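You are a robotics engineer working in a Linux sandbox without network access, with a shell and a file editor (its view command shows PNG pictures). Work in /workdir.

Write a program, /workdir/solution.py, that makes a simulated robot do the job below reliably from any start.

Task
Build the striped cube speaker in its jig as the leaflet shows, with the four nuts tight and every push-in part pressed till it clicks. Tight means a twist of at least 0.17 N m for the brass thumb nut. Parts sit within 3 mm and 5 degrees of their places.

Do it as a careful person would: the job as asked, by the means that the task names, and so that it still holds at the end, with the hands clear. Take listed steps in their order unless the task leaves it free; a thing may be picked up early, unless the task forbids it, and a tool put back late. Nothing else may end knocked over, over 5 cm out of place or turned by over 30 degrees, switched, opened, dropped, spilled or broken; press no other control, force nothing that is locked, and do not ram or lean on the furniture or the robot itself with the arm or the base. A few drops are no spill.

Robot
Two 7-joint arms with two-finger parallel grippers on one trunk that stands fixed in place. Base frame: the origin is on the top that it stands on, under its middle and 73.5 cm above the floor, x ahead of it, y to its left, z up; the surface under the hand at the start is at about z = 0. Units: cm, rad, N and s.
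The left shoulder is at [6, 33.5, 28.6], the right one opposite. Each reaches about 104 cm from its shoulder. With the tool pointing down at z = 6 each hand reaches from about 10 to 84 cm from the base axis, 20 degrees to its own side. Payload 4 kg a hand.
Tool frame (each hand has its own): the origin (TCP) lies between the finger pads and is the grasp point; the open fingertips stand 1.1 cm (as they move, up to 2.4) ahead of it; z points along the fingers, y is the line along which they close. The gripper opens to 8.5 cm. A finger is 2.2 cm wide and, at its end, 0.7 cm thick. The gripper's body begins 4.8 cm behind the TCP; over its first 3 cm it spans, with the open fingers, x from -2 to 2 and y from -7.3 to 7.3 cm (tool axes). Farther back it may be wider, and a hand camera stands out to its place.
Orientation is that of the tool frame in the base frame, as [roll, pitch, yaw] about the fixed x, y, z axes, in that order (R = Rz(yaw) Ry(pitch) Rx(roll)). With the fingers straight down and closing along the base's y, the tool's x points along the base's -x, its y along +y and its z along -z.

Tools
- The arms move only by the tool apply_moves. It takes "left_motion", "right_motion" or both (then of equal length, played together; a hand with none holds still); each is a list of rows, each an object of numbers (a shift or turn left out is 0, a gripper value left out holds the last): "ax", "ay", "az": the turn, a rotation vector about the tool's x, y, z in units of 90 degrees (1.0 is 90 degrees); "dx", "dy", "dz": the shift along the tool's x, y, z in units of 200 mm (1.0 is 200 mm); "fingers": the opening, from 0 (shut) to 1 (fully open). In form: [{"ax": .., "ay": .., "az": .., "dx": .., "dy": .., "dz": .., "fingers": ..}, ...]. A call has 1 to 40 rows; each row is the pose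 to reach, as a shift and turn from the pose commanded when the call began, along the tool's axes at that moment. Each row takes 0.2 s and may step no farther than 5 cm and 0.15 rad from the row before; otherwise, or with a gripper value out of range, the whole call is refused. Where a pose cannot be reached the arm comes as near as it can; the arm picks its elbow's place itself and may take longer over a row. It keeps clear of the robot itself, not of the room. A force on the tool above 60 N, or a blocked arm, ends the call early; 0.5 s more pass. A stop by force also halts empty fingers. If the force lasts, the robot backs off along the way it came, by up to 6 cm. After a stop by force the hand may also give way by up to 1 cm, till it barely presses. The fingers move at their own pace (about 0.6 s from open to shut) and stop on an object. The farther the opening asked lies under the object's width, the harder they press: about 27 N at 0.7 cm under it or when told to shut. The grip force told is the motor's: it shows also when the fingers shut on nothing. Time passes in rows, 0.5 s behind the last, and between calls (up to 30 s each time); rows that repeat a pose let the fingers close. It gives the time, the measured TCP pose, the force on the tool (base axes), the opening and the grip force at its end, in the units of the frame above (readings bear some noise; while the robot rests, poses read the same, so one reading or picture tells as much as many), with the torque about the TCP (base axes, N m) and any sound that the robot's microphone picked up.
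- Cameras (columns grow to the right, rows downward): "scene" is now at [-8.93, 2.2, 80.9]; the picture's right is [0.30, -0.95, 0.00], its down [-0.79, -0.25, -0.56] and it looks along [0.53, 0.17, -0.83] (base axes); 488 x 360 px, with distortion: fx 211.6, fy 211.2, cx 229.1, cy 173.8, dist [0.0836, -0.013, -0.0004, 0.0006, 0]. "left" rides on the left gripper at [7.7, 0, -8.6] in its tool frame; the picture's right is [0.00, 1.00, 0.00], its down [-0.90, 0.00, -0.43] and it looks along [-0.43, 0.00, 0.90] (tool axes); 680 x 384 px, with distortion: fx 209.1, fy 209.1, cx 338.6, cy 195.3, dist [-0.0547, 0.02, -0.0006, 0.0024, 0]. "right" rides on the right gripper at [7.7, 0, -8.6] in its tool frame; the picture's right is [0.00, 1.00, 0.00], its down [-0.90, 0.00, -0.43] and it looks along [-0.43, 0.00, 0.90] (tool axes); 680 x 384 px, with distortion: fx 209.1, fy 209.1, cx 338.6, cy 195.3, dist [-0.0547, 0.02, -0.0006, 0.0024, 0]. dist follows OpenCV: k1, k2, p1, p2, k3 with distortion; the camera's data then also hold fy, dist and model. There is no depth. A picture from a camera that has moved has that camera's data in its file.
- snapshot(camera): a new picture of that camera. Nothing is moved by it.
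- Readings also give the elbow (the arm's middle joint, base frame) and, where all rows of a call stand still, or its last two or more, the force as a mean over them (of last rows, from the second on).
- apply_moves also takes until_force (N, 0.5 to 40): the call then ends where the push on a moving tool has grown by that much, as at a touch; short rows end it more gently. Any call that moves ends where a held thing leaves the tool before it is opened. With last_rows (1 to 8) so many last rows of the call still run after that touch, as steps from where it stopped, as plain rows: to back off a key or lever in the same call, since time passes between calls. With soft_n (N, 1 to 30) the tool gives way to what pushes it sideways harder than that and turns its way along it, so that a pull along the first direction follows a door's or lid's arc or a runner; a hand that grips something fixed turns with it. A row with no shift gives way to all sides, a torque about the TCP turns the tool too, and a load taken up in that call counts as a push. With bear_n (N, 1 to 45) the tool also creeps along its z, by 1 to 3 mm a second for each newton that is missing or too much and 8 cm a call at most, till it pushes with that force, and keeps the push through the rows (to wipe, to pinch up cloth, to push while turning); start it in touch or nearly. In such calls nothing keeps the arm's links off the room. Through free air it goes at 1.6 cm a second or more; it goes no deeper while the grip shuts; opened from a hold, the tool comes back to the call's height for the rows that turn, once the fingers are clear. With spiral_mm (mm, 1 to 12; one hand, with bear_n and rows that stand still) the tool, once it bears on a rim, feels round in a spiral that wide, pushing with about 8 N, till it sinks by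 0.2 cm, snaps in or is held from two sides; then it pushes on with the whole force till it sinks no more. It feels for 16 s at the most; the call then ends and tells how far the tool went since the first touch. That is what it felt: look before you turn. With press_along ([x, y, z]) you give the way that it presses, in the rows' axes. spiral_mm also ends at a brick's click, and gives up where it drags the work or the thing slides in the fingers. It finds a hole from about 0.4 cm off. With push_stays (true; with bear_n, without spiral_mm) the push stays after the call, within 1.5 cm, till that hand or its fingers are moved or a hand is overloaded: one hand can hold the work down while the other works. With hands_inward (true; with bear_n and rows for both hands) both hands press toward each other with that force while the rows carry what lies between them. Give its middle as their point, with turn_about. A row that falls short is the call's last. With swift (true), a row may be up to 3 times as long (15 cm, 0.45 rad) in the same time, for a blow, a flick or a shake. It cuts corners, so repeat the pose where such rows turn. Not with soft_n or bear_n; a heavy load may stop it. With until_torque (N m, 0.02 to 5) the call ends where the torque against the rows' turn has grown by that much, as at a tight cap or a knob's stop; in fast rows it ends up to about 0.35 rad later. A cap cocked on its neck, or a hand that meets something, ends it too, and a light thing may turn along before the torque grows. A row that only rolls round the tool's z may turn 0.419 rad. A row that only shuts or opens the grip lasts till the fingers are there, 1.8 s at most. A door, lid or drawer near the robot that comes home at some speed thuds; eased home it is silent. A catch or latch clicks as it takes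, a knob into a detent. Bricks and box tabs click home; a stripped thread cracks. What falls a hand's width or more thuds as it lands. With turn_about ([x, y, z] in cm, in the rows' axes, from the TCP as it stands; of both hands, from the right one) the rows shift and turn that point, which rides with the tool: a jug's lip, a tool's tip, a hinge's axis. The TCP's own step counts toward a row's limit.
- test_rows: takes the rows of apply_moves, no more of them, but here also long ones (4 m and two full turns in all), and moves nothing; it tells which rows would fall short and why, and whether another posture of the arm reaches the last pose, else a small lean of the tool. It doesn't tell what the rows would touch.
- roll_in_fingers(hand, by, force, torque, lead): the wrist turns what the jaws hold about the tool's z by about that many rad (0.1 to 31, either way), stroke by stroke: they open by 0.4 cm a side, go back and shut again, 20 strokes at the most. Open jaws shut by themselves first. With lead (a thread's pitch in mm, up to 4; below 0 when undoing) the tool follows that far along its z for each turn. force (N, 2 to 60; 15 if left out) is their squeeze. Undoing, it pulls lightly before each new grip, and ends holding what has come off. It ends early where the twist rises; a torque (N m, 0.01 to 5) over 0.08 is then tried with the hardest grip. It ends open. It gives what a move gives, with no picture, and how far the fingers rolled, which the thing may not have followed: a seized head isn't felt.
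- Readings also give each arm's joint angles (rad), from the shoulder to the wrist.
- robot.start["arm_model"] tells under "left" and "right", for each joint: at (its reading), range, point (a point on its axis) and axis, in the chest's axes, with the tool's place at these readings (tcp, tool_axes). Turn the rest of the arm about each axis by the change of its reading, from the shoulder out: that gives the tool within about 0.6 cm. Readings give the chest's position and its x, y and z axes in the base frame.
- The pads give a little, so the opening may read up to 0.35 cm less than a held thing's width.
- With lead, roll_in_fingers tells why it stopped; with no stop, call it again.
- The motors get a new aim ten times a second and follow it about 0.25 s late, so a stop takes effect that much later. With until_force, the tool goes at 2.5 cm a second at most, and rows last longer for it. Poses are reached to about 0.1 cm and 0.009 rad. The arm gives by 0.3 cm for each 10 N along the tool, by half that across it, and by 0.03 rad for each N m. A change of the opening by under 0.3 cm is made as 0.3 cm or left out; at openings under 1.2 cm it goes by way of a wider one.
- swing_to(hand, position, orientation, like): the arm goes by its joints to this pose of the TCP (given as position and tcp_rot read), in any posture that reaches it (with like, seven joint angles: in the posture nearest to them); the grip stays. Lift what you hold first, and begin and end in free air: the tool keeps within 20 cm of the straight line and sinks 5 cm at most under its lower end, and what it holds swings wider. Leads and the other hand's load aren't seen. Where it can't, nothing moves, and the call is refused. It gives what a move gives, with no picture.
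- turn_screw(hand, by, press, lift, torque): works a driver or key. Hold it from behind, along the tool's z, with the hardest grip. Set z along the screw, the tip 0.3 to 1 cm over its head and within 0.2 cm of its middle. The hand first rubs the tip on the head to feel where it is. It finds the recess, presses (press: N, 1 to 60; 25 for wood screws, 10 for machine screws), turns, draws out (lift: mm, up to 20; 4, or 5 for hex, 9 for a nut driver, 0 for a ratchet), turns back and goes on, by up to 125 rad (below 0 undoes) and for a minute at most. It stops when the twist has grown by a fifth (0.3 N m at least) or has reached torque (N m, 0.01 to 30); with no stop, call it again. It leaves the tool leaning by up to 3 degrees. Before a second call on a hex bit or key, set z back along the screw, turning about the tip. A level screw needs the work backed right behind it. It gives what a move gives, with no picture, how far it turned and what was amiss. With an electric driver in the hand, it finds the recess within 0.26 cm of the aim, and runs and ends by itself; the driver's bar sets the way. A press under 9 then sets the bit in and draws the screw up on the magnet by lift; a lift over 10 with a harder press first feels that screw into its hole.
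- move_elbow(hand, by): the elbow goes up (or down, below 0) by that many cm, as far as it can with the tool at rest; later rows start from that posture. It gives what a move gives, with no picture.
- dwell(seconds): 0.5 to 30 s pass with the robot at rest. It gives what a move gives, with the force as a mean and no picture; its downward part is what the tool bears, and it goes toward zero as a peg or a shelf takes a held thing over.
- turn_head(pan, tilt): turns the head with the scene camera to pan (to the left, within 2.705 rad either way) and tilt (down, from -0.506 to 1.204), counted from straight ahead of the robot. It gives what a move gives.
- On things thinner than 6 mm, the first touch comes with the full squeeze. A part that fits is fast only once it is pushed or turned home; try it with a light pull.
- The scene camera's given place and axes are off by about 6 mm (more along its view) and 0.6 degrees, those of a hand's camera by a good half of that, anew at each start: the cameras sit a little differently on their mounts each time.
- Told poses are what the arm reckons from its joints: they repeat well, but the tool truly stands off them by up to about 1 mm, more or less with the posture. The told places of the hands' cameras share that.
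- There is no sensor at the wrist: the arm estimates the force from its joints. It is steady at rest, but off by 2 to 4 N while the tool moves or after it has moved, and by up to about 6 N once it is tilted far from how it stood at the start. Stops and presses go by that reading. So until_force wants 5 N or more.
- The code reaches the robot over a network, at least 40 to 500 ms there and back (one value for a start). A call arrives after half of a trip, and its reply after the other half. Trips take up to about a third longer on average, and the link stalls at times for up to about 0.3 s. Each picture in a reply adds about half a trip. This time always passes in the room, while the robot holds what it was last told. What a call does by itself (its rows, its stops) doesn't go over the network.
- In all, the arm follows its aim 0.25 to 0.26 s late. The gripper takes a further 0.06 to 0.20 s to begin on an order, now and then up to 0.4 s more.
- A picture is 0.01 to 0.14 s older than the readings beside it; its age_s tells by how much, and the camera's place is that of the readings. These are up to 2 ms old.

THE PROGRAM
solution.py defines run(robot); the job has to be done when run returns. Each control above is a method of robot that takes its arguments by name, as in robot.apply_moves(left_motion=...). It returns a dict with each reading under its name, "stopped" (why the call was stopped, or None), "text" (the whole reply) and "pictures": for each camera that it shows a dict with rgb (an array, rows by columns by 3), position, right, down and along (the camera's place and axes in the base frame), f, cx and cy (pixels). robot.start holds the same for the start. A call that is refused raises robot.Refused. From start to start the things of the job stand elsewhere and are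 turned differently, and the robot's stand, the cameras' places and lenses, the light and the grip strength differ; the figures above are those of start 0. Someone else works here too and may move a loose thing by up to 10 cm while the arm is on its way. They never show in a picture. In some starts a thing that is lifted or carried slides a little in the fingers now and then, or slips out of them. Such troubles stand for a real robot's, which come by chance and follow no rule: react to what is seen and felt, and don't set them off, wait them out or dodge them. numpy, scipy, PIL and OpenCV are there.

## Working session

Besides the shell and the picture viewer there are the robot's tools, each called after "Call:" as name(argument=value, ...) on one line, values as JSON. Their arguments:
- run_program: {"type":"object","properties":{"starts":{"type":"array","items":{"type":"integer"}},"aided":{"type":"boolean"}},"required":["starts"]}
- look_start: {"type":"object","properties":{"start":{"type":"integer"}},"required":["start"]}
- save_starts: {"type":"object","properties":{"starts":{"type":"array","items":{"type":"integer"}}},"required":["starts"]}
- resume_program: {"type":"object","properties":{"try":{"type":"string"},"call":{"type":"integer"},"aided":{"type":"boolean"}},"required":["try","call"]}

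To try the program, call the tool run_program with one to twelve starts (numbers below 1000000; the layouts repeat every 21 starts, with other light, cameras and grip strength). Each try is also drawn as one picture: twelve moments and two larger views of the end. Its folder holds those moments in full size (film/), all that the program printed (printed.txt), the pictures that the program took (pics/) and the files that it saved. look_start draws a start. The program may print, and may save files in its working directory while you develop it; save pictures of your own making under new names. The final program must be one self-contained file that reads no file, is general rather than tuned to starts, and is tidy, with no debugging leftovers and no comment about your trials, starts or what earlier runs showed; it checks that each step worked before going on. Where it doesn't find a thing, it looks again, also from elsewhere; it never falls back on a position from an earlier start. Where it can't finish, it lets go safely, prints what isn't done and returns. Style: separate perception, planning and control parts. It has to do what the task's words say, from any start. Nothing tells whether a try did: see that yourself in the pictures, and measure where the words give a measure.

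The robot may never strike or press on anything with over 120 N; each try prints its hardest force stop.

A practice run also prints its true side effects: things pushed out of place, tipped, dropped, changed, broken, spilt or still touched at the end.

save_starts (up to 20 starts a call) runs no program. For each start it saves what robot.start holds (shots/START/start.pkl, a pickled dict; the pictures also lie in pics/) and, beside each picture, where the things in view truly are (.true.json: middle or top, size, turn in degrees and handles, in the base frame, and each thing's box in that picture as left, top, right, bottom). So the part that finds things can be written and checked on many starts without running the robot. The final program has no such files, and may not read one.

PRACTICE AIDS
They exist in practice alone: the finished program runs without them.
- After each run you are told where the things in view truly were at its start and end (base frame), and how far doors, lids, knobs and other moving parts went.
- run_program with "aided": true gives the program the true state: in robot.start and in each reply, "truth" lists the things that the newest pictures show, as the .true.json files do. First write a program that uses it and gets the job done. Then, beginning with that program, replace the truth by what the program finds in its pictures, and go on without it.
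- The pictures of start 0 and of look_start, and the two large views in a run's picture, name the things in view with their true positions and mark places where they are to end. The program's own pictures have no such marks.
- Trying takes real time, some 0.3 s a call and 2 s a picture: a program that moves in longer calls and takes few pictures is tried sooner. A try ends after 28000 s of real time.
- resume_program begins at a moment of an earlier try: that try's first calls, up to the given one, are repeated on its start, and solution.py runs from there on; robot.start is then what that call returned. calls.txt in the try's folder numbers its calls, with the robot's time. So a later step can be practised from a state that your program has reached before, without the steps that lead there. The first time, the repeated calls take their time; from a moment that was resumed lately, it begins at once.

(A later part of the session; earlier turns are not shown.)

```bash
cd /workdir && wc -l src/* && cat build.sh
```

```text
    11 src/00_head.py
    79 src/10_geometry.py
    34 src/15_hand.py
   291 src/20_parts.py
    29 src/25_steps.py
   107 src/30_view.py
   114 src/32_detect.py
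   134 src/34_fit.py
   154 src/36_search.py
   130 src/40_scene.py
   138 src/50_reach.py
   129 src/52_grasp.py
   171 src/54_righting.py
    41 src/56_looking.py
   147 src/60_arm.py
   209 src/70_hand.py
   230 src/80_job.py
  2148 total
#!/bin/bash
# build.sh [final|extra.py]
cd /workdir
python - "$@" <<'PY'
import glob,sys
s='\n\n'.join(open(f).read() for f in sorted(glob.glob('src/*.py')))
if sys.argv[1:]==['final']: s=''.join(l for l in s.splitlines(True) if not l.rstrip().endswith('#dbg'))
else: s+=''.join('\n\n'+open(f).read() for f in sys.argv[1:])+'\n\n'+open('dev/hooks.py').read()
compile(s,'solution.py','exec');open('solution.py','w').write(s);print(len(s.splitlines()),'lines')
PY
```

```bash
cd /workdir && cat src/00_head.py src/10_geometry.py src/15_hand.py src/20_parts.py src/25_steps.py
```

```text
"""Builds the striped cube speaker in its jig with the left arm and its hand camera."""

from dataclasses import dataclass
from functools import cached_property, lru_cache
from itertools import islice

import cv2
import numpy as np
from scipy.ndimage import maximum_filter, uniform_filter
from scipy.spatial import ConvexHull, KDTree
from scipy.spatial.transform import Rotation
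# ======================================================================================
# Geometry helpers.  A pose is a 4 x 4 matrix; lengths are in cm, angles in rad.
# ======================================================================================

PI = np.pi
UP = np.array([0.0, 0.0, 1.0])
FINGERS_DOWN = np.diag([-1.0, 1.0, -1.0, 1.0])


def pose_of(position=(0, 0, 0), turn=(0, 0, 0)):
    """The pose with this position and this rotation vector."""
    pose = np.eye(4)
    pose[:3, :3] = cv2.Rodrigues(np.array(turn, float))[0]
    pose[:3, 3] = position
    return pose


def flat_pose(x, y, z=0.0, yaw=0.0):
    return pose_of((x, y, z), (0, 0, yaw))


def shifted(pose, shift):
    """The pose moved along the base frame's axes."""
    return pose_of(shift) @ pose


def inverse(pose):
    return np.linalg.inv(pose)


def apply(pose, points):
    return np.asarray(points, float) @ pose[:3, :3].T + pose[:3, 3]


def turn_of(pose):
    return Rotation.from_matrix(pose[:3, :3]).as_rotvec()


def mean_pose(poses):
    poses = np.array(poses)
    return pose_of(poses[:, :3, 3].mean(0), Rotation.from_matrix(poses[:, :3, :3]).mean().as_rotvec())


def yaw_of(pose):
    return np.arctan2(pose[1, 0], pose[0, 0])


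def tilt_of(pose):
    return np.arccos(np.clip(pose[2, 2], -1, 1))


def wrap(angle, period=2 * PI):
    return (angle + period / 2) % period - period / 2


def norm(vector, axis=None):
    return np.linalg.norm(vector, axis=axis)


def gap_between(a, b):
    """Level distance of two poses."""
    return norm(a[:2, 3] - b[:2, 3])


def tool_pose(position, yaw, lean=(0, 0)):
    """Fingers down, turned by yaw, then leaned so that they point towards (x, y) = lean."""
    return pose_of(position, (lean[1], -lean[0], 0)) @ flat_pose(0, 0, 0, yaw) @ FINGERS_DOWN


def yaw_and_lean(tool):
    """The inverse of tool_pose."""
    along = tool[:3, 2]
    level = norm(along[:2])
    lean = along[:2] * np.arctan2(level, -along[2]) / max(level, 1e-9)
    return yaw_of(pose_of(turn=(-lean[1], lean[0], 0)) @ tool @ FINGERS_DOWN), lean


def corners(xs, ys, zs):
    return np.stack(np.meshgrid(xs, ys, zs, indexing="ij"), -1).reshape(-1, 3).astype(float)
# ======================================================================================
# The shape of the hand, in the tool frame.
# ======================================================================================

FULL_OPENING = 8.5
FINGER_HALF_WIDTH = 1.1
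CAMERA_IN_TOOL = pose_of((7.69, 0, -8.69), (0, -0.4454, 0)) @ flat_pose(0, 0, 0, PI / 2)


def tip_reach(opening):
    """How far the fingertips stand ahead of the TCP: they swing on an arc."""
    return np.sqrt(5.715 ** 2 - (opening / 2 - 0.5) ** 2) - 3.21


def finger_hulls(opening):
    """Convex hulls round the fingertips, the fingers, their links and the palm."""
    half, tip = opening / 2, tip_reach(opening)
    across = (-FINGER_HALF_WIDTH, FINGER_HALF_WIDTH)
    fingertip = corners(across, (half, half + 0.7), (tip - 0.6, tip))
    finger = corners(across, (half, half + 1.25), (tip - 3.9, tip - 0.6))
    links = np.vstack([corners((-1.95, 1.95), (half - 0.1, half + 3.1), [tip - 4.0]),
                       corners((-1.95, 1.95), (0.5, 7.4), [-6.5])])
    palm = corners((-2, 2), (0, 3.75), (-4.7, -6.5))
    return [hull * (1, side, 1) for hull in (fingertip, finger, links, palm) for side in (1, -1)]


def hand_hulls(opening):
    """The fingers' hulls and those of the body, its plug, the camera and the wrist."""
    angles = np.arange(8) * PI / 4 + PI / 8
    body = np.array([(4.1 * np.cos(a), 4.1 * np.sin(a), z) for a in angles for z in (-7.8, -14)])
    plug = corners((-5.4, -3), (-1.5, 1.5), (-7.8, -14))
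    camera = apply(CAMERA_IN_TOOL, corners((-2.3, 2.3), (-2.3, 2.3), (0.2, -3)))
    wrist = np.vstack([corners((-4.7, 4.7), (-4.7, 4.7), (-14, -35)), corners([10], (-4.5, 4.5), (-16, -22))])
    return finger_hulls(opening) + [body, plug, camera, wrist]
# ======================================================================================
# The parts of the kit.  A part's frame lies in the middle of its underside, z up.
# ======================================================================================

HALF_PLATE = 6.0
ROD_SPOTS = [(-4.6, 4.6), (4.6, 4.6), (-4.6, -4.6), (4.6, -4.6)]
ROD_TOP = 12.9
PIN_SPOTS = [(-4.6, 0), (4.6, 0), (0, 4.6)]


def circle(radius, z, at=(0, 0), underside=False):
    """Edge points as rows of position, direction and the normal of the face that shows them."""
    count = int(12 + 16 * radius ** 0.7)
    angles = np.arange(count) * 2 * PI / count
    out = np.stack([np.cos(angles), np.sin(angles), 0 * angles], 1)
    return np.hstack([(*at, z) + radius * out, np.cross(UP, out), out if underside else UP + 0 * out])


def rectangle(half_x, half_y, z, at=(0, 0), rounding=0.15, underside=False):
    rows = []
    for out, depth, length in (((1, 0, 0), half_x, half_y), ((-1, 0, 0), half_x, half_y),
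                               ((0, 1, 0), half_y, half_x), ((0, -1, 0), half_y, half_x)):
        along = np.cross(UP, out)
        for step in np.linspace(rounding - length, length - rounding, int(3 + 3.5 * length)):
            point = np.array([*at, z]) + depth * np.array(out) + step * along
            rows.append([*point, *along, *(out if underside else UP)])
    return np.array(rows)


def cylinder(radius, top, bottom=0.0):
    return np.vstack([circle(radius, top), circle(radius, bottom, underside=True)])


def facing_down(edges, z):
    return edges * (1, 1, 0, 1, 1, 1, 1, 1, -1) + z * np.eye(9)[2]


def rims_below(*rims):
    """Circles on the underside, each given by its radius and height."""
    return [facing_down(circle(radius, 0), z) for radius, z in rims]


def side_edges(half_x, half_y, height):
    """The edges round the four sides of a box."""
    sides = []
    for turn, (depth, width) in zip(np.arange(4) * PI / 2, [(half_x, half_y), (half_y, half_x)] * 2):
        frame = flat_pose(0, 0, height / 2, turn) @ pose_of(turn=(0, PI / 2, 0))
        points, along, out = np.split(rectangle(height / 2 - 0.07, width - 0.07, depth - 0.07, rounding=0.3), 3, 1)
        sides.append(np.hstack([apply(frame, points), along @ frame[:3, :3].T, out @ frame[:3, :3].T]))
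    return sides


def drum(radius, bottom, top):
    return cylinder(radius, top, bottom)[:, :3]


def block(half_x, half_y, bottom, top):
    return corners((-half_x, half_x), (-half_y, half_y), (bottom, top))


def contour(solids, eye):
    """Edge points along which the convex bodies together stand out against their background."""
    axes = np.linalg.svd(solids[0].mean(0, keepdims=True) - eye)[2]

    def seen_flat(points):
        local = (points - eye) @ axes.T
        return (local[:, 1:] / local[:, :1]).astype(np.float32)

    loops = [solid[cv2.convexHull(seen_flat(solid), returnPoints=False)[:, 0]] for solid in solids]
    rows = []
    for loop in loops:
        sides = np.roll(loop, -1, 0) - loop
        ends = np.cumsum(norm(sides, 1))
        marks = np.arange(0.1, ends[-1], 0.25)
        index = np.searchsorted(ends, marks)
        along = sides[index] / norm(sides[index], 1)[:, None]
        points = (loop + sides)[index] - (ends[index] - marks)[:, None] * along
        free = np.ones(len(points), bool)
        for other in (seen_flat(other) for other in loops if other is not loop):
            free &= [cv2.pointPolygonTest(other, point.tolist(), False) < 0 for point in seen_flat(points)]
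        rows.append(np.hstack([points, along, (eye - points) / norm(eye - points, 1)[:, None]])[free])
    return np.vstack(rows)


def band(inner, outer):
    return lambda x, y: (np.hypot(x, y) >= inner) & (np.hypot(x, y) <= outer)


def patch(half_x, half_y, hole=0.0):
    return lambda x, y: (abs(x) <= half_x) & (abs(y) <= half_y) & (np.hypot(x, y) >= hole)


def border(half_x, half_y, width=0.5):
    return lambda x, y: patch(half_x + width, half_y + width)(x, y) & ~patch(half_x, half_y)(x, y)


@dataclass(eq=False)
class Kind:
    """half: half its length and width.  period: the turn that leaves it the same, 0 if round.
    looks: (region, tone, present) of its top face.  It is gripped across `width`, with the
    fingertips `tip_height` above its underside.  A plate has a `hole` and is held by its wall.
    `tender` is the width of a middle that is not to be pressed on.  At least the share `clarity`
    of its edges must show for it to be recognised.  solids: the corners of the convex bodies that
    it is made of, the widest first.  A `reversible` part is the same either way up; others have `marks`,
    further edges that tell their faces apart.  tones: its colours from all sides."""
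    name: str
    height: float
    half: tuple
    period: float
    edges: np.ndarray
    looks: list
    width: float = 0.0
    tip_height: float = 0.0
    hole: float = 0.0
    bumps: tuple = ()
    tender: float = 0.0
    clarity: float = 0.48
    solids: tuple = ()
    reversible: bool = False
    marks: tuple = ()
    tones: tuple = ()

    def __post_init__(self):
        self.solids = self.solids or [block(*self.half, 0, self.height) if self.period else drum(self.radius, 0, self.height)]
        self.tones = self.tones or [self.looks[0][1]]
        self.middle = self.height / 2 * UP

    @property
    def radius(self):
        return float(np.hypot(*self.half)) if self.period else self.half[0]

    @cached_property
    def outline(self):
        """Points round its underside."""
        return (rectangle(*self.half, 0, rounding=0) if self.period else circle(self.radius, 0))[:, :3]

    @cached_property
    def top(self):
        """Points all over its top, dense enough that no finger fits between them."""
        grid = corners(*[np.arange(-self.radius, self.radius, 0.6)] * 2, [0])
        grid = grid[(outline_distance(self, grid) < 0) & (norm(grid, 1) >= self.hole)]
        rims = [self.outline] + [circle(self.hole, 0)[:, :3]] * bool(self.hole)
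        return np.vstack([np.vstack([grid, *rims]) + self.height * UP, *(bump[:, :3] for bump in self.bumps)])

    @cached_property
    def face_edges(self):
        """The edges that show on its top and on its underside."""
        above = self.edges[self.edges[:, 8] == 1]
        return np.vstack([above, *self.marks] + [facing_down(above, 0)] * self.reversible)

    @cached_property
    def bulk(self):
        """Points all through it."""
        grid = corners(*[np.linspace(0.15 - half, half - 0.15, int(2 + 3.4 * half)) for half in (*self.half, self.height / 2)])
        grid = np.c_[grid + self.middle, np.ones(len(grid))]
        inside = [(grid @ ConvexHull(solid).equations.T).max(1) < -0.05 for solid in self.solids]
        return grid[np.any(inside, 0) & (norm(grid[:, :2], 1) >= self.hole + 0.1 * bool(self.hole)), :3]

    @cached_property
    def halo(self):
        """Points all round it, a little way off."""
        grid = corners(*[np.arange(-half - 1.2, half + 1.3, 0.3) for half in (*self.half, self.height / 2)]) + self.middle
        return grid[abs(KDTree(self.bulk).query(grid)[0] - 1.0) < 0.2]


def outline_distance(kind, local):
    """Level distance from points in a part's frame to its outline, negative inside."""
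    if not kind.period:
        return norm(local[..., :2], -1) - kind.radius
    beyond = abs(local[..., :2]) - kind.half
    return norm(np.maximum(beyond, 0), -1) + np.minimum(beyond.max(-1), 0)


def equal_turns(kind):
    """Turns of a part that make no difference to the speaker."""
    return np.arange(-12, 12) * PI / 12 if not kind.period else np.arange(-2, 2) * PI / 2 if kind.period < PI else [0.0]


def plate_edges(height):
    return np.vstack([rectangle(HALF_PLATE, HALF_PLATE, height, rounding=0.7),
                      rectangle(HALF_PLATE, HALF_PLATE, 0, rounding=0.7, underside=True)[::2]])


def plate(name, wood, height, hole, tip_height, period=PI / 2, marks=(), bumps=()):
    edges = [plate_edges(height), circle(hole, height), *marks, *bumps]
    edges += [circle(0.34, height, spot)[::2] for spot in ROD_SPOTS]
    looks = [(patch(5.8, 5.8, hole + 0.2), wood, True), (band(hole + 0.2, hole + 1.2), wood, True),
             (band(0, hole - 0.6), "table", True), (border(6.2, 6.2), wood, False)]
    return Kind(name, height, (HALF_PLATE, HALF_PLATE), period, np.vstack(edges), looks,
                HALF_PLATE - hole, tip_height, hole, bumps, reversible=not bumps)


def disc(name, radius, height, edges, looks, tip_height, **others):
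    looks = looks + [(band(radius + 0.2, radius + 0.6), "table", True)]
    return Kind(name, height, (radius, radius), 0.0, np.vstack(edges), looks, 2 * radius, tip_height, **others)


JIG_BLOCKS = [rectangle(2.1, 2.1, 0.9, at, rounding=0) for at in corners((-5.5, 5.5), (-5.5, 5.5), [0])[:, :2]]
DOWEL = circle(0.4, 3.15, (0, 2.3))
BASE = Kind("base", 1.6, (HALF_PLATE, HALF_PLATE), 2 * PI,
            np.vstack([rectangle(HALF_PLATE, HALF_PLATE, 1.6, rounding=0.7), rectangle(0.93, 2.53, 1.6, (2.6, 0)),
                       rectangle(1.03, 2.23, 1.6, (-2.6, 0)), circle(1.03, 1.6, (0, -2.6)), DOWEL]),
            [(patch(5.8, 5.8), "walnut", True), (border(6.2, 6.2), "walnut", False),
             (lambda x, y: border(6.2, 6.2, 1.2)(x, y) & (np.minimum(abs(x), abs(y)) > 4), "birch", True)],
            bumps=[circle(0.3, ROD_TOP, spot) for spot in ROD_SPOTS] + [DOWEL] + JIG_BLOCKS)
BIRCH_RING = plate("birch ring", "birch", 1.9, 4.68, 0.6)
WALNUT_RING = plate("walnut ring", "walnut", 1.9, 4.68, 0.6)
BOARD = plate("driver board", "birch", 1.6, 2.36, 0.4)
FRONT = plate("front plate", "walnut", 1.2, 2.44, 0.3, 2 * PI,
              [circle(0.97, 1.2, (0, -4.5))], [circle(0.3, 2.0, spot) for spot in PIN_SPOTS])
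BATTERY = Kind("battery", 2.2, (0.9, 2.5), PI,
               np.vstack([rectangle(0.82, 2.42, 2.13, rounding=0.3), rectangle(0.85, 2.45, 0.1, rounding=0.3, underside=True)]),
               [(patch(0.8, 2.4), "blue", True), (border(1.1, 2.7), "blue", False)], 1.8, 1.0,
               solids=[block(0.87, 2.47, 0.03, 2.17)],
               marks=[rectangle(0.17, 1.5, 2.2), facing_down(rectangle(0.82, 2.42, 0, rounding=0.3), 0.07), *side_edges(0.9, 2.5, 2.2)])
AMPLIFIER = Kind("amplifier", 2.2, (1.0, 2.2), PI,
                 np.vstack([rectangle(1.0, 1.5, 2.2), rectangle(1.0, 2.2, 0.65, underside=True),
                            rectangle(1.0, 2.2, 0, underside=True)]),
                 [(patch(0.9, 1.4), "grey", True), (patch(0.9, 1.4), "pale", True),
                  (border(1.2, 1.7), "pale", False), (border(1.3, 2.5), "table", True)], 2.0, 1.0,
                 solids=[block(1.0, 2.2, 0, 0.65), block(1.0, 1.5, 0.65, 2.2)],
                 tones=("grey", "pale", "dark", "green", "pale green"),
                 marks=[facing_down(rectangle(1.0, 2.2, 0), 0), *side_edges(1.07, 2.27, 0.65)])
PORT = disc("port tube", 1.0, 4.8, [cylinder(1.0, 4.8), circle(0.78, 4.8)], [(band(0.5, 1.0), "orange", True)], 3.0,
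            reversible=True)
FELT = disc("felt damper", 1.37, 4.0, [cylinder(1.37, 4.0), circle(0.47, 4.0)],
            [(band(0.6, 1.25), "pale", True), (band(0, 0.3), "pale", False)], 2.2, reversible=True, tones=("grey", "pale"))
DRIVER = disc("cone driver", 2.8, 3.6, [cylinder(2.8, 3.6, 2.8), circle(2.31, 3.52)],
              [(band(0, 2.1), "pale", True), (band(2.45, 2.75), "pale", False)], 2.9, tender=4.8,
              solids=[drum(2.8, 2.8, 3.6), drum(1.9, 0, 1.3), np.vstack([drum(1.3, 1.3, 2.8), drum(2.6, 2.7, 2.8)])],
              tones=("grey", "pale", "dark"), marks=rims_below((1.9, 0)))
GRILLE = disc("grille", 2.9, 1.2, [circle(2.8, 1.12), circle(2.44, 1.22), circle(2.92, 0.42, underside=True)],
              [(band(0, 2.6), "grey", True)], 0.5, tender=4.4,
              solids=[np.vstack([drum(2.9, 0.4, 1.0), drum(2.44, 1.0, 1.28)]), drum(2.4, 0, 0.4)], tones=("grey", "dark"),
              marks=rims_below((2.4, 0), (2.9, 0.42)))
NUT = disc("thumb nut", 1.2, 1.4, [cylinder(1.14, 1.38, 0.35), circle(0.3, 1.36)], [(band(0.5, 1.1), "brass", True)], 0.35,
           solids=[drum(1.18, 0.35, 1.4), drum(0.68, 0, 0.35)], marks=[circle(0.68, 1.38), *rims_below((0.3, 0), (0.68, 0), (1.14, 0.37))])
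KNOB = disc("knob", 1.0, 1.6, [circle(0.93, 1.6)],
            [(band(0, 0.85), "grey", True), (band(0, 0.85), "pale", True)], 0.5, clarity=0.78,
            tones=("grey", "pale"), marks=rims_below((0.3, 0), (1.0, 0)))
BUTTON = disc("button", 0.8, 1.3, [circle(0.74, 1.29), circle(0.8, 0.04, underside=True)], [(band(0, 0.65), "red", True)], 0.4,
              marks=rims_below((0.3, 0), (0.78, 0)))
TWEETER = disc("tweeter", 0.95, 1.4, [circle(0.76, 1.36), circle(0.93, 0.02, underside=True)],
               [(band(0, 0.6), "orange", True)], 0.6, tender=1.5, tones=("orange", "grey", "dark"))

KIT = {BASE: 1, BIRCH_RING: 2, WALNUT_RING: 2, BOARD: 1, FRONT: 1, DRIVER: 1, BATTERY: 1, PORT: 1, FELT: 1,
       GRILLE: 1, NUT: 4, BUTTON: 1, TWEETER: 1, KNOB: 2, AMPLIFIER: 1}
PLATES = [kind for kind in KIT if kind.half[0] == HALF_PLATE]


@dataclass(eq=False)
class Part:
    """A part that stands level on its underside, or is held nearly so."""
    kind: Kind
    pose: np.ndarray
    score: float = 0.0

    def at(self, pose):
        return type(self)(self.kind, pose)

    def turned(self, turn):
        """The part turned about its middle, by a rotation vector in its own frame."""
        return self.at(self.pose @ pose_of(self.kind.middle, turn) @ pose_of(-self.kind.middle))

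    @property
    def centre(self):
        return apply(self.pose, self.kind.middle)

    @property
    def hull(self):
        return apply(self.pose, np.vstack(self.kind.solids))

    @property
    def top(self):
        """The points that the hand has to keep clear of."""
        return apply(self.pose, self.kind.top)

    def edges(self, eye):
        """The edges that may show from this point of its frame."""
        return self.kind.edges


class Fallen(Part):
    """A part that may lie in any way."""

    @property
    def top(self):
        return apply(self.pose, np.vstack([self.kind.top, self.kind.outline, self.kind.bulk]))

    def edges(self, eye):
        return np.vstack([contour(self.kind.solids, eye), self.kind.face_edges])
@dataclass
class Step:
    """One part of the leaflet: its spot in the frame of its host, which is the last plate put on,
    the height over that seat at which it first meets something, and how it is made fast."""
    kind: Kind
    spot: tuple
    entry: float
    fixing: str = "laid"


LEAFLET = [
    Step(AMPLIFIER, (-2.6, 0, 1.0), 0.6, "pushed"),
    Step(BATTERY, (2.6, 0, 1.0), 0.6, "pushed"),
    Step(FELT, (0, 2.3, 1.6), 1.6),
    Step(PORT, (0, -2.6, 1.0), 0.6, "pushed"),
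    Step(BIRCH_RING, (0, 0, 1.6), ROD_TOP - 1.6),
    Step(WALNUT_RING, (0, 0, 1.9), ROD_TOP - 3.5),
    Step(BIRCH_RING, (0, 0, 1.9), ROD_TOP - 5.4),
    Step(WALNUT_RING, (0, 0, 1.9), ROD_TOP - 7.3),
    Step(BOARD, (0, 0, 1.9), ROD_TOP - 9.2),
    Step(DRIVER, (0, 0, -1.2), 2.8),
    Step(FRONT, (0, 0, 1.6), ROD_TOP - 10.8),
    *(Step(NUT, (*spot, 1.2), ROD_TOP - 12.0, "screwed") for spot in ROD_SPOTS),
    Step(BUTTON, (0, 4.6, 1.2), 0.8, "pushed"),
    Step(KNOB, (-4.6, 0, 1.2), 0.8, "pushed"),
    Step(KNOB, (4.6, 0, 1.2), 0.8, "pushed"),
    Step(TWEETER, (0, -4.5, 0.8), 0.4, "pushed"),
    Step(GRILLE, (0, 0, 0.9), 0.3, "pushed"),
]
```

```bash
cd /workdir && cat src/30_view.py src/32_detect.py src/34_fit.py
```

```text
# ======================================================================================
# Perception: pictures of the hand camera.
# ======================================================================================

TABLE_X, TABLE_Y = (4.0, 116.0), (-2.0, 44.0)
UNSEEN = -1000.0


class Camera:
    """What all pictures share: where the camera is told to be on the hand, how it truly sits
    against that, and the table's colour."""

    def __init__(self):
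        self.in_tool = CAMERA_IN_TOOL
        self.mount = np.eye(4)
        self.table_colour = None


class View:
    """One picture with its camera pose and a mask of the pixels that the hand hides."""

    def __init__(self, camera, picture, reading, opening):
        self.camera, self.reading = camera, reading
        self.rgb = np.asarray(picture["rgb"], np.float32)
        self.focal = np.array([picture["f"], picture["fy"]])
        self.middle = np.array([picture["cx"], picture["cy"]])
        self.distortion = picture["dist"]
        axes = np.array([picture["right"], picture["down"], picture["along"]]).T
        self.told = pose_of(picture["position"], Rotation.from_matrix(axes).as_rotvec())
        self.opening = opening
        self.hidden = self._hand_mask()
        self.tone = self._tones()

    @property
    def pose(self):
        return self.told @ self.camera.mount

    @property
    def tool(self):
        """The tool's pose, finer than the arm's own reading of it."""
        return self.told @ inverse(self.camera.in_tool)

    @property
    def eye(self):
        return self.pose[:3, 3]

    def project(self, points, pose=None):
        """Pixel coordinates of points in the base frame; far outside where they can't be seen."""
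        local = apply(inverse(self.pose if pose is None else pose), points)
        depth = np.maximum(local[..., 2], 1e-3)
        x, y = local[..., 0] / depth, local[..., 1] / depth
        k1, k2, p1, p2, k3 = self.distortion
        r2 = np.minimum(x * x + y * y, 6.0)
        scale = 1 + r2 * (k1 + r2 * (k2 + r2 * k3))
        u = x * scale + 2 * p1 * x * y + p2 * (r2 + 2 * x * x)
        v = y * scale + 2 * p2 * x * y + p1 * (r2 + 2 * y * y)
        pixels = np.stack([u, v], -1) * self.focal + self.middle
        pixels[r2 >= 6.0] = UNSEEN
        return pixels

    def shows(self, pixels):
        """Whether these pixels lie in the picture and clear of the hand."""
        rows, columns = self.hidden.shape
        u, v = np.round(pixels[..., 0]).astype(int), np.round(pixels[..., 1]).astype(int)
        return ~self.hidden[np.clip(v, 0, rows - 1), np.clip(u, 0, columns - 1)]

    @staticmethod
    def sample(image, pixels, how=cv2.INTER_LINEAR):
        """The image's values at a two-dimensional array of pixel coordinates."""
        return cv2.remap(image, pixels.astype(np.float32), None, how)

    def silhouette(self, part):
        """A mask of the pixels that the part covers."""
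        def outline(points):
            mask, pixels = np.zeros(self.hidden.shape, np.uint8), self.project(apply(part.pose, points))
            pixels = pixels[pixels[:, 0] != UNSEEN]
            if len(pixels) > 2:
                cv2.fillConvexPoly(mask, cv2.convexHull(np.round(pixels).astype(np.int32)), 1)
            return mask
        kind = part.kind
        mask = outline(np.vstack([kind.outline, kind.outline + kind.height * UP]))
        if kind.hole:
            mask &= ~(outline(circle(kind.hole, 0)[:, :3]) & outline(circle(kind.hole, kind.height)[:, :3]))
        return mask

    def _hand_mask(self):
        mask = np.zeros(self.rgb.shape[:2], np.uint8)
        to_camera = inverse(self.camera.in_tool @ self.camera.mount)
        for hull in finger_hulls(self.opening):
            local = apply(to_camera, hull)
            pixels = local[:, :2] / local[:, 2:] * self.focal + self.middle
            cv2.fillConvexPoly(mask, cv2.convexHull(np.round(pixels).astype(np.int32)), 1)
        mask[-45:] = mask[:2] = mask[:, :2] = mask[:, -2:] = 1
        return cv2.dilate(mask, np.ones((5, 5), np.uint8)).astype(bool)

    def _tones(self):
        """Per pixel: lightness, redness and blueness as log ratios to the green table's."""
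        logs = np.log(self.rgb + 10)
        grid = corners(np.arange(*TABLE_X, 0.7), np.arange(*TABLE_Y, 0.7), [0])
        pixels = self.project(grid)
        pixels = pixels[self.shows(pixels)].astype(int)
        seen = logs[pixels[:, 1], pixels[:, 0]]
        green = seen[(seen[:, 1] > seen[:, 0] + 0.08) & (seen[:, 1] > seen[:, 2] - 0.03)]
        if len(green) > 150 or self.camera.table_colour is None:
            self.camera.table_colour = np.median(green, axis=0)
        r, g, b = np.moveaxis(logs - self.camera.table_colour, -1, 0)
        return np.stack([(r + g + b) / 3, r - g, b - g], -1).astype(np.float32)
# ======================================================================================
# Perception: finding parts by the colours of their top faces, seen from above.
# ======================================================================================

CELL = 0.2
NEAREST_Y = 3.5  # beyond it lie the leaflets' feet
ANY = (-9, 9)
TONES = {  # ranges of lightness, redness and blueness
    "table": ((-1.2, 0.7), (-0.3, 0.11), (-0.3, 0.14)),
    "birch": ((0.15, 9), (0.1, 0.62), (-0.6, 0.1)),
    "walnut": ((-1.4, 0.2), (0.31, 0.85), (-0.6, 0.12)),
    "brass": (ANY, (0.15, 0.68), (-9, -0.28)),
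    "orange": (ANY, (0.62, 9), (-9, -0.1)),
    "red": (ANY, (0.9, 9), (-0.15, 9)),
    "blue": (ANY, (-9, 0.15), (0.24, 9)),
    "green": (ANY, (-9, -0.4), ANY),
    "pale green": ((0.05, 9), (-9, -0.12), ANY),
    "dark": ((-9, -0.7), (-0.1, 0.4), (-0.1, 0.4)),
    "grey": (ANY, (0.11, 0.36), (-0.02, 0.35)),
    "pale": ((0.25, 9), (0.05, 0.38), (-0.04, 0.3)),
}


def likeness(tones, name):
    """From 0 to 1: how well each tone fits the named colour."""
    low, high = np.array(TONES[name], np.float32).T
    return np.clip(np.minimum(tones - low, high - tones) / (0.2, 0.08, 0.08) + 0.5, 0, 1).min(-1)


class TopView:
    """The views laid over one another on level planes, so that top faces come out sharp."""

    def __init__(self, views, xs=TABLE_X, ys=TABLE_Y):
        self.views = views
        self.x, self.y = np.meshgrid(np.arange(*xs, CELL), np.arange(*ys, CELL))
        self.layers, self.maps = {}, {}
        self.open = [np.uint8(~view.hidden) for view in views]
        self.taken = []

    def set_aside(self, part):
        """Leaves out of account all that a known part covers."""
        self.taken.append(part)
        self.maps.clear()
        for view, mask in zip(self.views, self.open):
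            mask &= ~view.silhouette(part)

    def layer(self, z):
        if z not in self.layers:
            points = np.stack([self.x, self.y, np.full_like(self.x, z)], -1)
            self.layers[z] = []
            for view in self.views:
                pixels, sight = view.project(points), view.eye - points
                distance = norm(sight, -1)
                weight = np.clip(sight[..., 2] / distance - 0.5, 0, 1) * (25 / distance) ** 2
                self.layers[z].append((view.sample(view.tone, pixels), pixels, weight.astype(np.float32)))
        return [(tones, weight * View.sample(mask, pixels, cv2.INTER_NEAREST))
                for (tones, pixels, weight), mask in zip(self.layers[z], self.open)]

    def share(self, z, tone):
        """The share of the views in which each cell has that colour; and whether it is seen."""
        if (z, tone) not in self.maps:
            layer = self.layer(z)
            total = sum(weight for _, weight in layer)
            hits = sum(likeness(tones, tone) * weight for tones, weight in layer)
            self.maps[z, tone] = (hits / (total + 1e-9)).astype(np.float32), (total > 0.01).astype(np.float32)
        return self.maps[z, tone]

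    def scores(self, kind):
        """For each cell the best score of the kind standing there, and its yaw."""
        span = np.arange(-np.ceil((kind.radius + 2.2) / CELL), np.ceil((kind.radius + 2.2) / CELL) + 1) * CELL
        x, y = np.meshgrid(span, span)
        yaws = np.arange(-0.5, 0.5, 1 / 16) * min(kind.period, PI / 2 if kind.half[0] == kind.half[1] else PI)
        best, best_yaw = np.zeros(self.x.shape), np.zeros(self.x.shape)
        for yaw in yaws if kind.period else [0.0]:
            score = np.ones(self.x.shape)
            for region, tone, present in kind.looks:
                kernel = region(x * np.cos(yaw) + y * np.sin(yaw), y * np.cos(yaw) - x * np.sin(yaw)).astype(np.float32)
                kernel /= kernel.sum()
                share, seen = self.share(kind.height, tone)
                hits, seen = (cv2.filter2D(layer, -1, kernel, borderType=cv2.BORDER_CONSTANT) for layer in (share, seen))
                mean = np.clip((hits if present else seen - hits) / np.maximum(seen, 0.6), 0, 1)
                score *= mean
            best_yaw[score > best] = yaw
            best = np.maximum(best, score)
        return best, best_yaw

    def covered(self, part, margin):
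        local = apply(inverse(part.pose), np.stack([self.x, self.y, 0 * self.x], -1))
        return outline_distance(part.kind, local) < margin

    def find(self, kind, count, least=0.15):
        """The best places for up to `count` parts of this kind, clear of the known parts."""
        score, yaw = self.scores(kind)
        score[self.y < NEAREST_Y] = 0
        found = []
        for part in self.taken:
            score[self.covered(part, 0.7 * min(kind.half))] = 0
        while len(found) < count and score.max() > least:
            cell = np.unravel_index(score.argmax(), score.shape)
            found.append(Part(kind, flat_pose(self.x[cell], self.y[cell], 0, yaw[cell]), score[cell]))
            score[self.covered(found[-1], 0.7 * min(kind.half))] = 0
        return found


def colour_share(part, views, tone=None):
    """How much of the part's top face has this colour, or its own, in the views; 0 if it isn't in them."""
    region, own_tone, _ = part.kind.looks[0]
    grid = corners(*[np.linspace(-1, 1, 21) * half for half in part.kind.half], [part.kind.height])
    points = apply(part.pose, grid[region(grid[:, 0], grid[:, 1])])
    hits = []
    for view in views:
        pixels = view.project(points)
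        hits += list(likeness(view.sample(view.tone, pixels[None])[0], tone or own_tone)[view.shows(pixels)])
    return np.sum(hits) / max(len(hits), 0.3 * len(points))
# ======================================================================================
# Perception: exact poses, by fitting the parts' edges to the pictures.
# ======================================================================================

# How far a pose may be off beforehand: shifts along and turns about x, y, z.
LYING = (1.0, 1.0, 0.003, 0.0003, 0.0003, 0.3)
FREE = (0.5, 0.5, 0.5, 0.1, 0.1, 0.1)
TUMBLED = (0.5, 0.5, 0.5, 0.3, 0.3, 0.3)
UPRIGHT = (0.3, 0.3, 0.3, 0.003, 0.003, 0.1)
SLIDING = (0.01, 0.01, 0.4, 0.003, 0.003, 0.01)
FIXED = (1e-5,) * 6
LOOSE_MOUNT = (0.5, 0.5, 0.5, 0.01, 0.01, 0.01)


def visible_edges(view, part):
    """The edge points that face the camera: in space, in the picture, and their normals there."""
    pose = part.pose
    edges = part.edges(apply(inverse(pose), view.eye))
    points = apply(pose, edges[:, :3])
    pixels = view.project(points)
    sight = view.eye - points
    keep = view.shows(pixels) & (np.sum(edges[:, 6:] @ pose[:3, :3].T * sight, 1) > 0.12 * norm(sight, 1))
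    points, pixels = points[keep], pixels[keep]
    along = view.project(points + 0.01 * edges[keep, 3:6] @ pose[:3, :3].T) - pixels
    return points, pixels, along[:, ::-1] * (1, -1) / (norm(along, 1)[:, None] + 1e-12)


def edge_offsets(view, pixels, normals, reach):
    """How far along each normal the picture has an edge, in pixels; NaN where it has none."""
    steps = np.arange(-reach - 1, reach + 1.01, 0.5)
    profile = view.sample(view.rgb, pixels[:, None] + steps[:, None] * normals[:, None], cv2.INTER_CUBIC)
    slope, steps = norm(profile[:, 2:] - profile[:, :-2], 2), steps[2:-2]
    before, here, after = slope[:, :-2], slope[:, 1:-1], slope[:, 2:]
    merit = ((here >= after) & (here > before) & (here > 5)) * np.sqrt(here) * np.exp(-0.5 * (steps / reach) ** 2)
    pick = np.arange(len(pixels)), merit.argmax(1)
    bend = np.minimum(before[pick] - 2 * here[pick] + after[pick], -1e-6)
    return np.where(merit[pick] > 0, steps[pick[1]] + 0.25 * (before[pick] - after[pick]) / bend, np.nan)


def edge_equations(view, part, reach):
    """Weighted linear equations in a small move of the part (6) and of the camera mount (6)."""
    points, pixels, normals = visible_edges(view, part)
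    if len(points) < 6:
        return np.zeros((0, 12)), np.zeros(0)
    offsets = np.nan_to_num(edge_offsets(view, pixels, normals, reach), nan=99.0)
    gradient = np.stack([np.sum((view.project(points + 0.01 * axis) - pixels) * normals, 1) / 0.01
                         for axis in np.eye(3)], 1)
    columns = []
    for frame, sign in ((pose_of(part.pose[:3, 3]), 1), (view.pose, -1)):
        columns += [sign * gradient @ frame[:3, :3], sign * np.cross(points - frame[:3, 3], gradient) @ frame[:3, :3]]
    weights = (offsets < 99) / np.sqrt(1 + (offsets / (0.3 * reach)) ** 2) / 0.7
    return np.hstack(columns) * weights[:, None], offsets * weights


def fit_poses(parts, views, slack=LYING, reaches=(3, 2, 1.5, 1.5), mount_slack=FIXED):
    """Moves the parts, and the camera mount as far as it has slack, onto the edges in the views."""
    camera = views[0].camera
    stiffness = 1 / np.array([*slack] * len(parts) + [*mount_slack]) ** 2
    moved = np.zeros(len(stiffness))
    for reach in np.repeat(reaches, 2):
        normal, pull = np.diag(stiffness), -stiffness * moved
        for index, part in enumerate(parts):
            unknowns = np.r_[6 * index:6 * index + 6, -6:0]
            for view in views:
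                rows, offsets = edge_equations(view, part, reach)
                normal[np.ix_(unknowns, unknowns)] += rows.T @ rows
                pull[unknowns] += rows.T @ offsets
        step = np.linalg.solve(normal, pull)
        moved += step
        for part, move in zip(parts, step.reshape(-1, 6)):
            part.pose = pose_of(part.pose[:3, 3] + move[:3], move[3:]) @ shifted(part.pose, -part.pose[:3, 3])
        camera.mount = camera.mount @ pose_of(step[-6:-3], step[-3:])


def refit(part, views, slack, reaches=(5, 3, 2, 1.5)):
    """A copy of the part, moved onto the edges in the views."""
    copy = part.at(part.pose)
    fit_poses([copy], views, slack, reaches)
    return copy


def agreement(part, views, within=0.7):
    """The share of the visible edge points that lie on an edge of the pictures."""
    hits = []
    for view in views:
        _, pixels, normals = visible_edges(view, part)
        if len(pixels):
            hits += list(abs(edge_offsets(view, pixels, normals, 1.5)) < within)
    return np.sum(hits) / max(len(hits), 0.25 * len(part.kind.edges))


def settle_on_edges(part, views, span=0.72, step=0.12):
    """Tries all level shifts within the span and takes the one with most edge under the outline."""
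    shifts = corners(*[np.arange(-span, span + step / 2, step)] * 2, [0])
    merit = np.zeros(len(shifts))
    for view in views:
        points, _, normals = visible_edges(view, part)
        if len(points):
            pixels = view.project(points + shifts[:, None])
            slope = norm(view.sample(view.rgb, pixels + 0.6 * normals) - view.sample(view.rgb, pixels - 0.6 * normals), 2)
            merit += np.sum(slope / (slope + 25), 1)
    part.pose = shifted(part.pose, shifts[merit.argmax()])


def refine_lying(part, views, quarters=True):
    """Fits a part that lies level, and returns how well the pictures then agree with it.
    With `quarters` it is also open which side of a square part is which."""
    views = [view for view in views if off_plumb(view, part.pose) < 1.0]
    if not views:
        return 0.0
    turns = {PI: (0, -0.12, 0.12), 2 * PI: np.arange(4 if quarters else 1) * PI / 2}.get(part.kind.period, [0])
    options = [Part(part.kind, part.pose @ flat_pose(0, 0, 0, turn)) for turn in turns]
    for option in options:
        settle_on_edges(option, views)
        fit_poses([option], views)
        option.score = agreement(option, views)
    best = max(options, key=lambda option: option.score)
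    part.pose = best.pose
    return best.score


def off_plumb(view, pose):
    sight = view.eye - pose[:3, 3]
    return np.arctan2(norm(sight[:2]), sight[2])


def recognise(top_view, kind, count):
    """Up to `count` parts of this kind for which both the colours and the edges fit."""
    found = top_view.find(kind, count + 6)
    found = [part for rank, part in enumerate(found) if rank < count or part.score > 0.4 * found[count - 1].score]
    for part in found:
        edges = refine_lying(part, top_view.views)
        part.score *= edges * (edges > kind.clarity)
    return sorted((part for part in found if part.score > 0.1), key=lambda part: -part.score)[:count]
```

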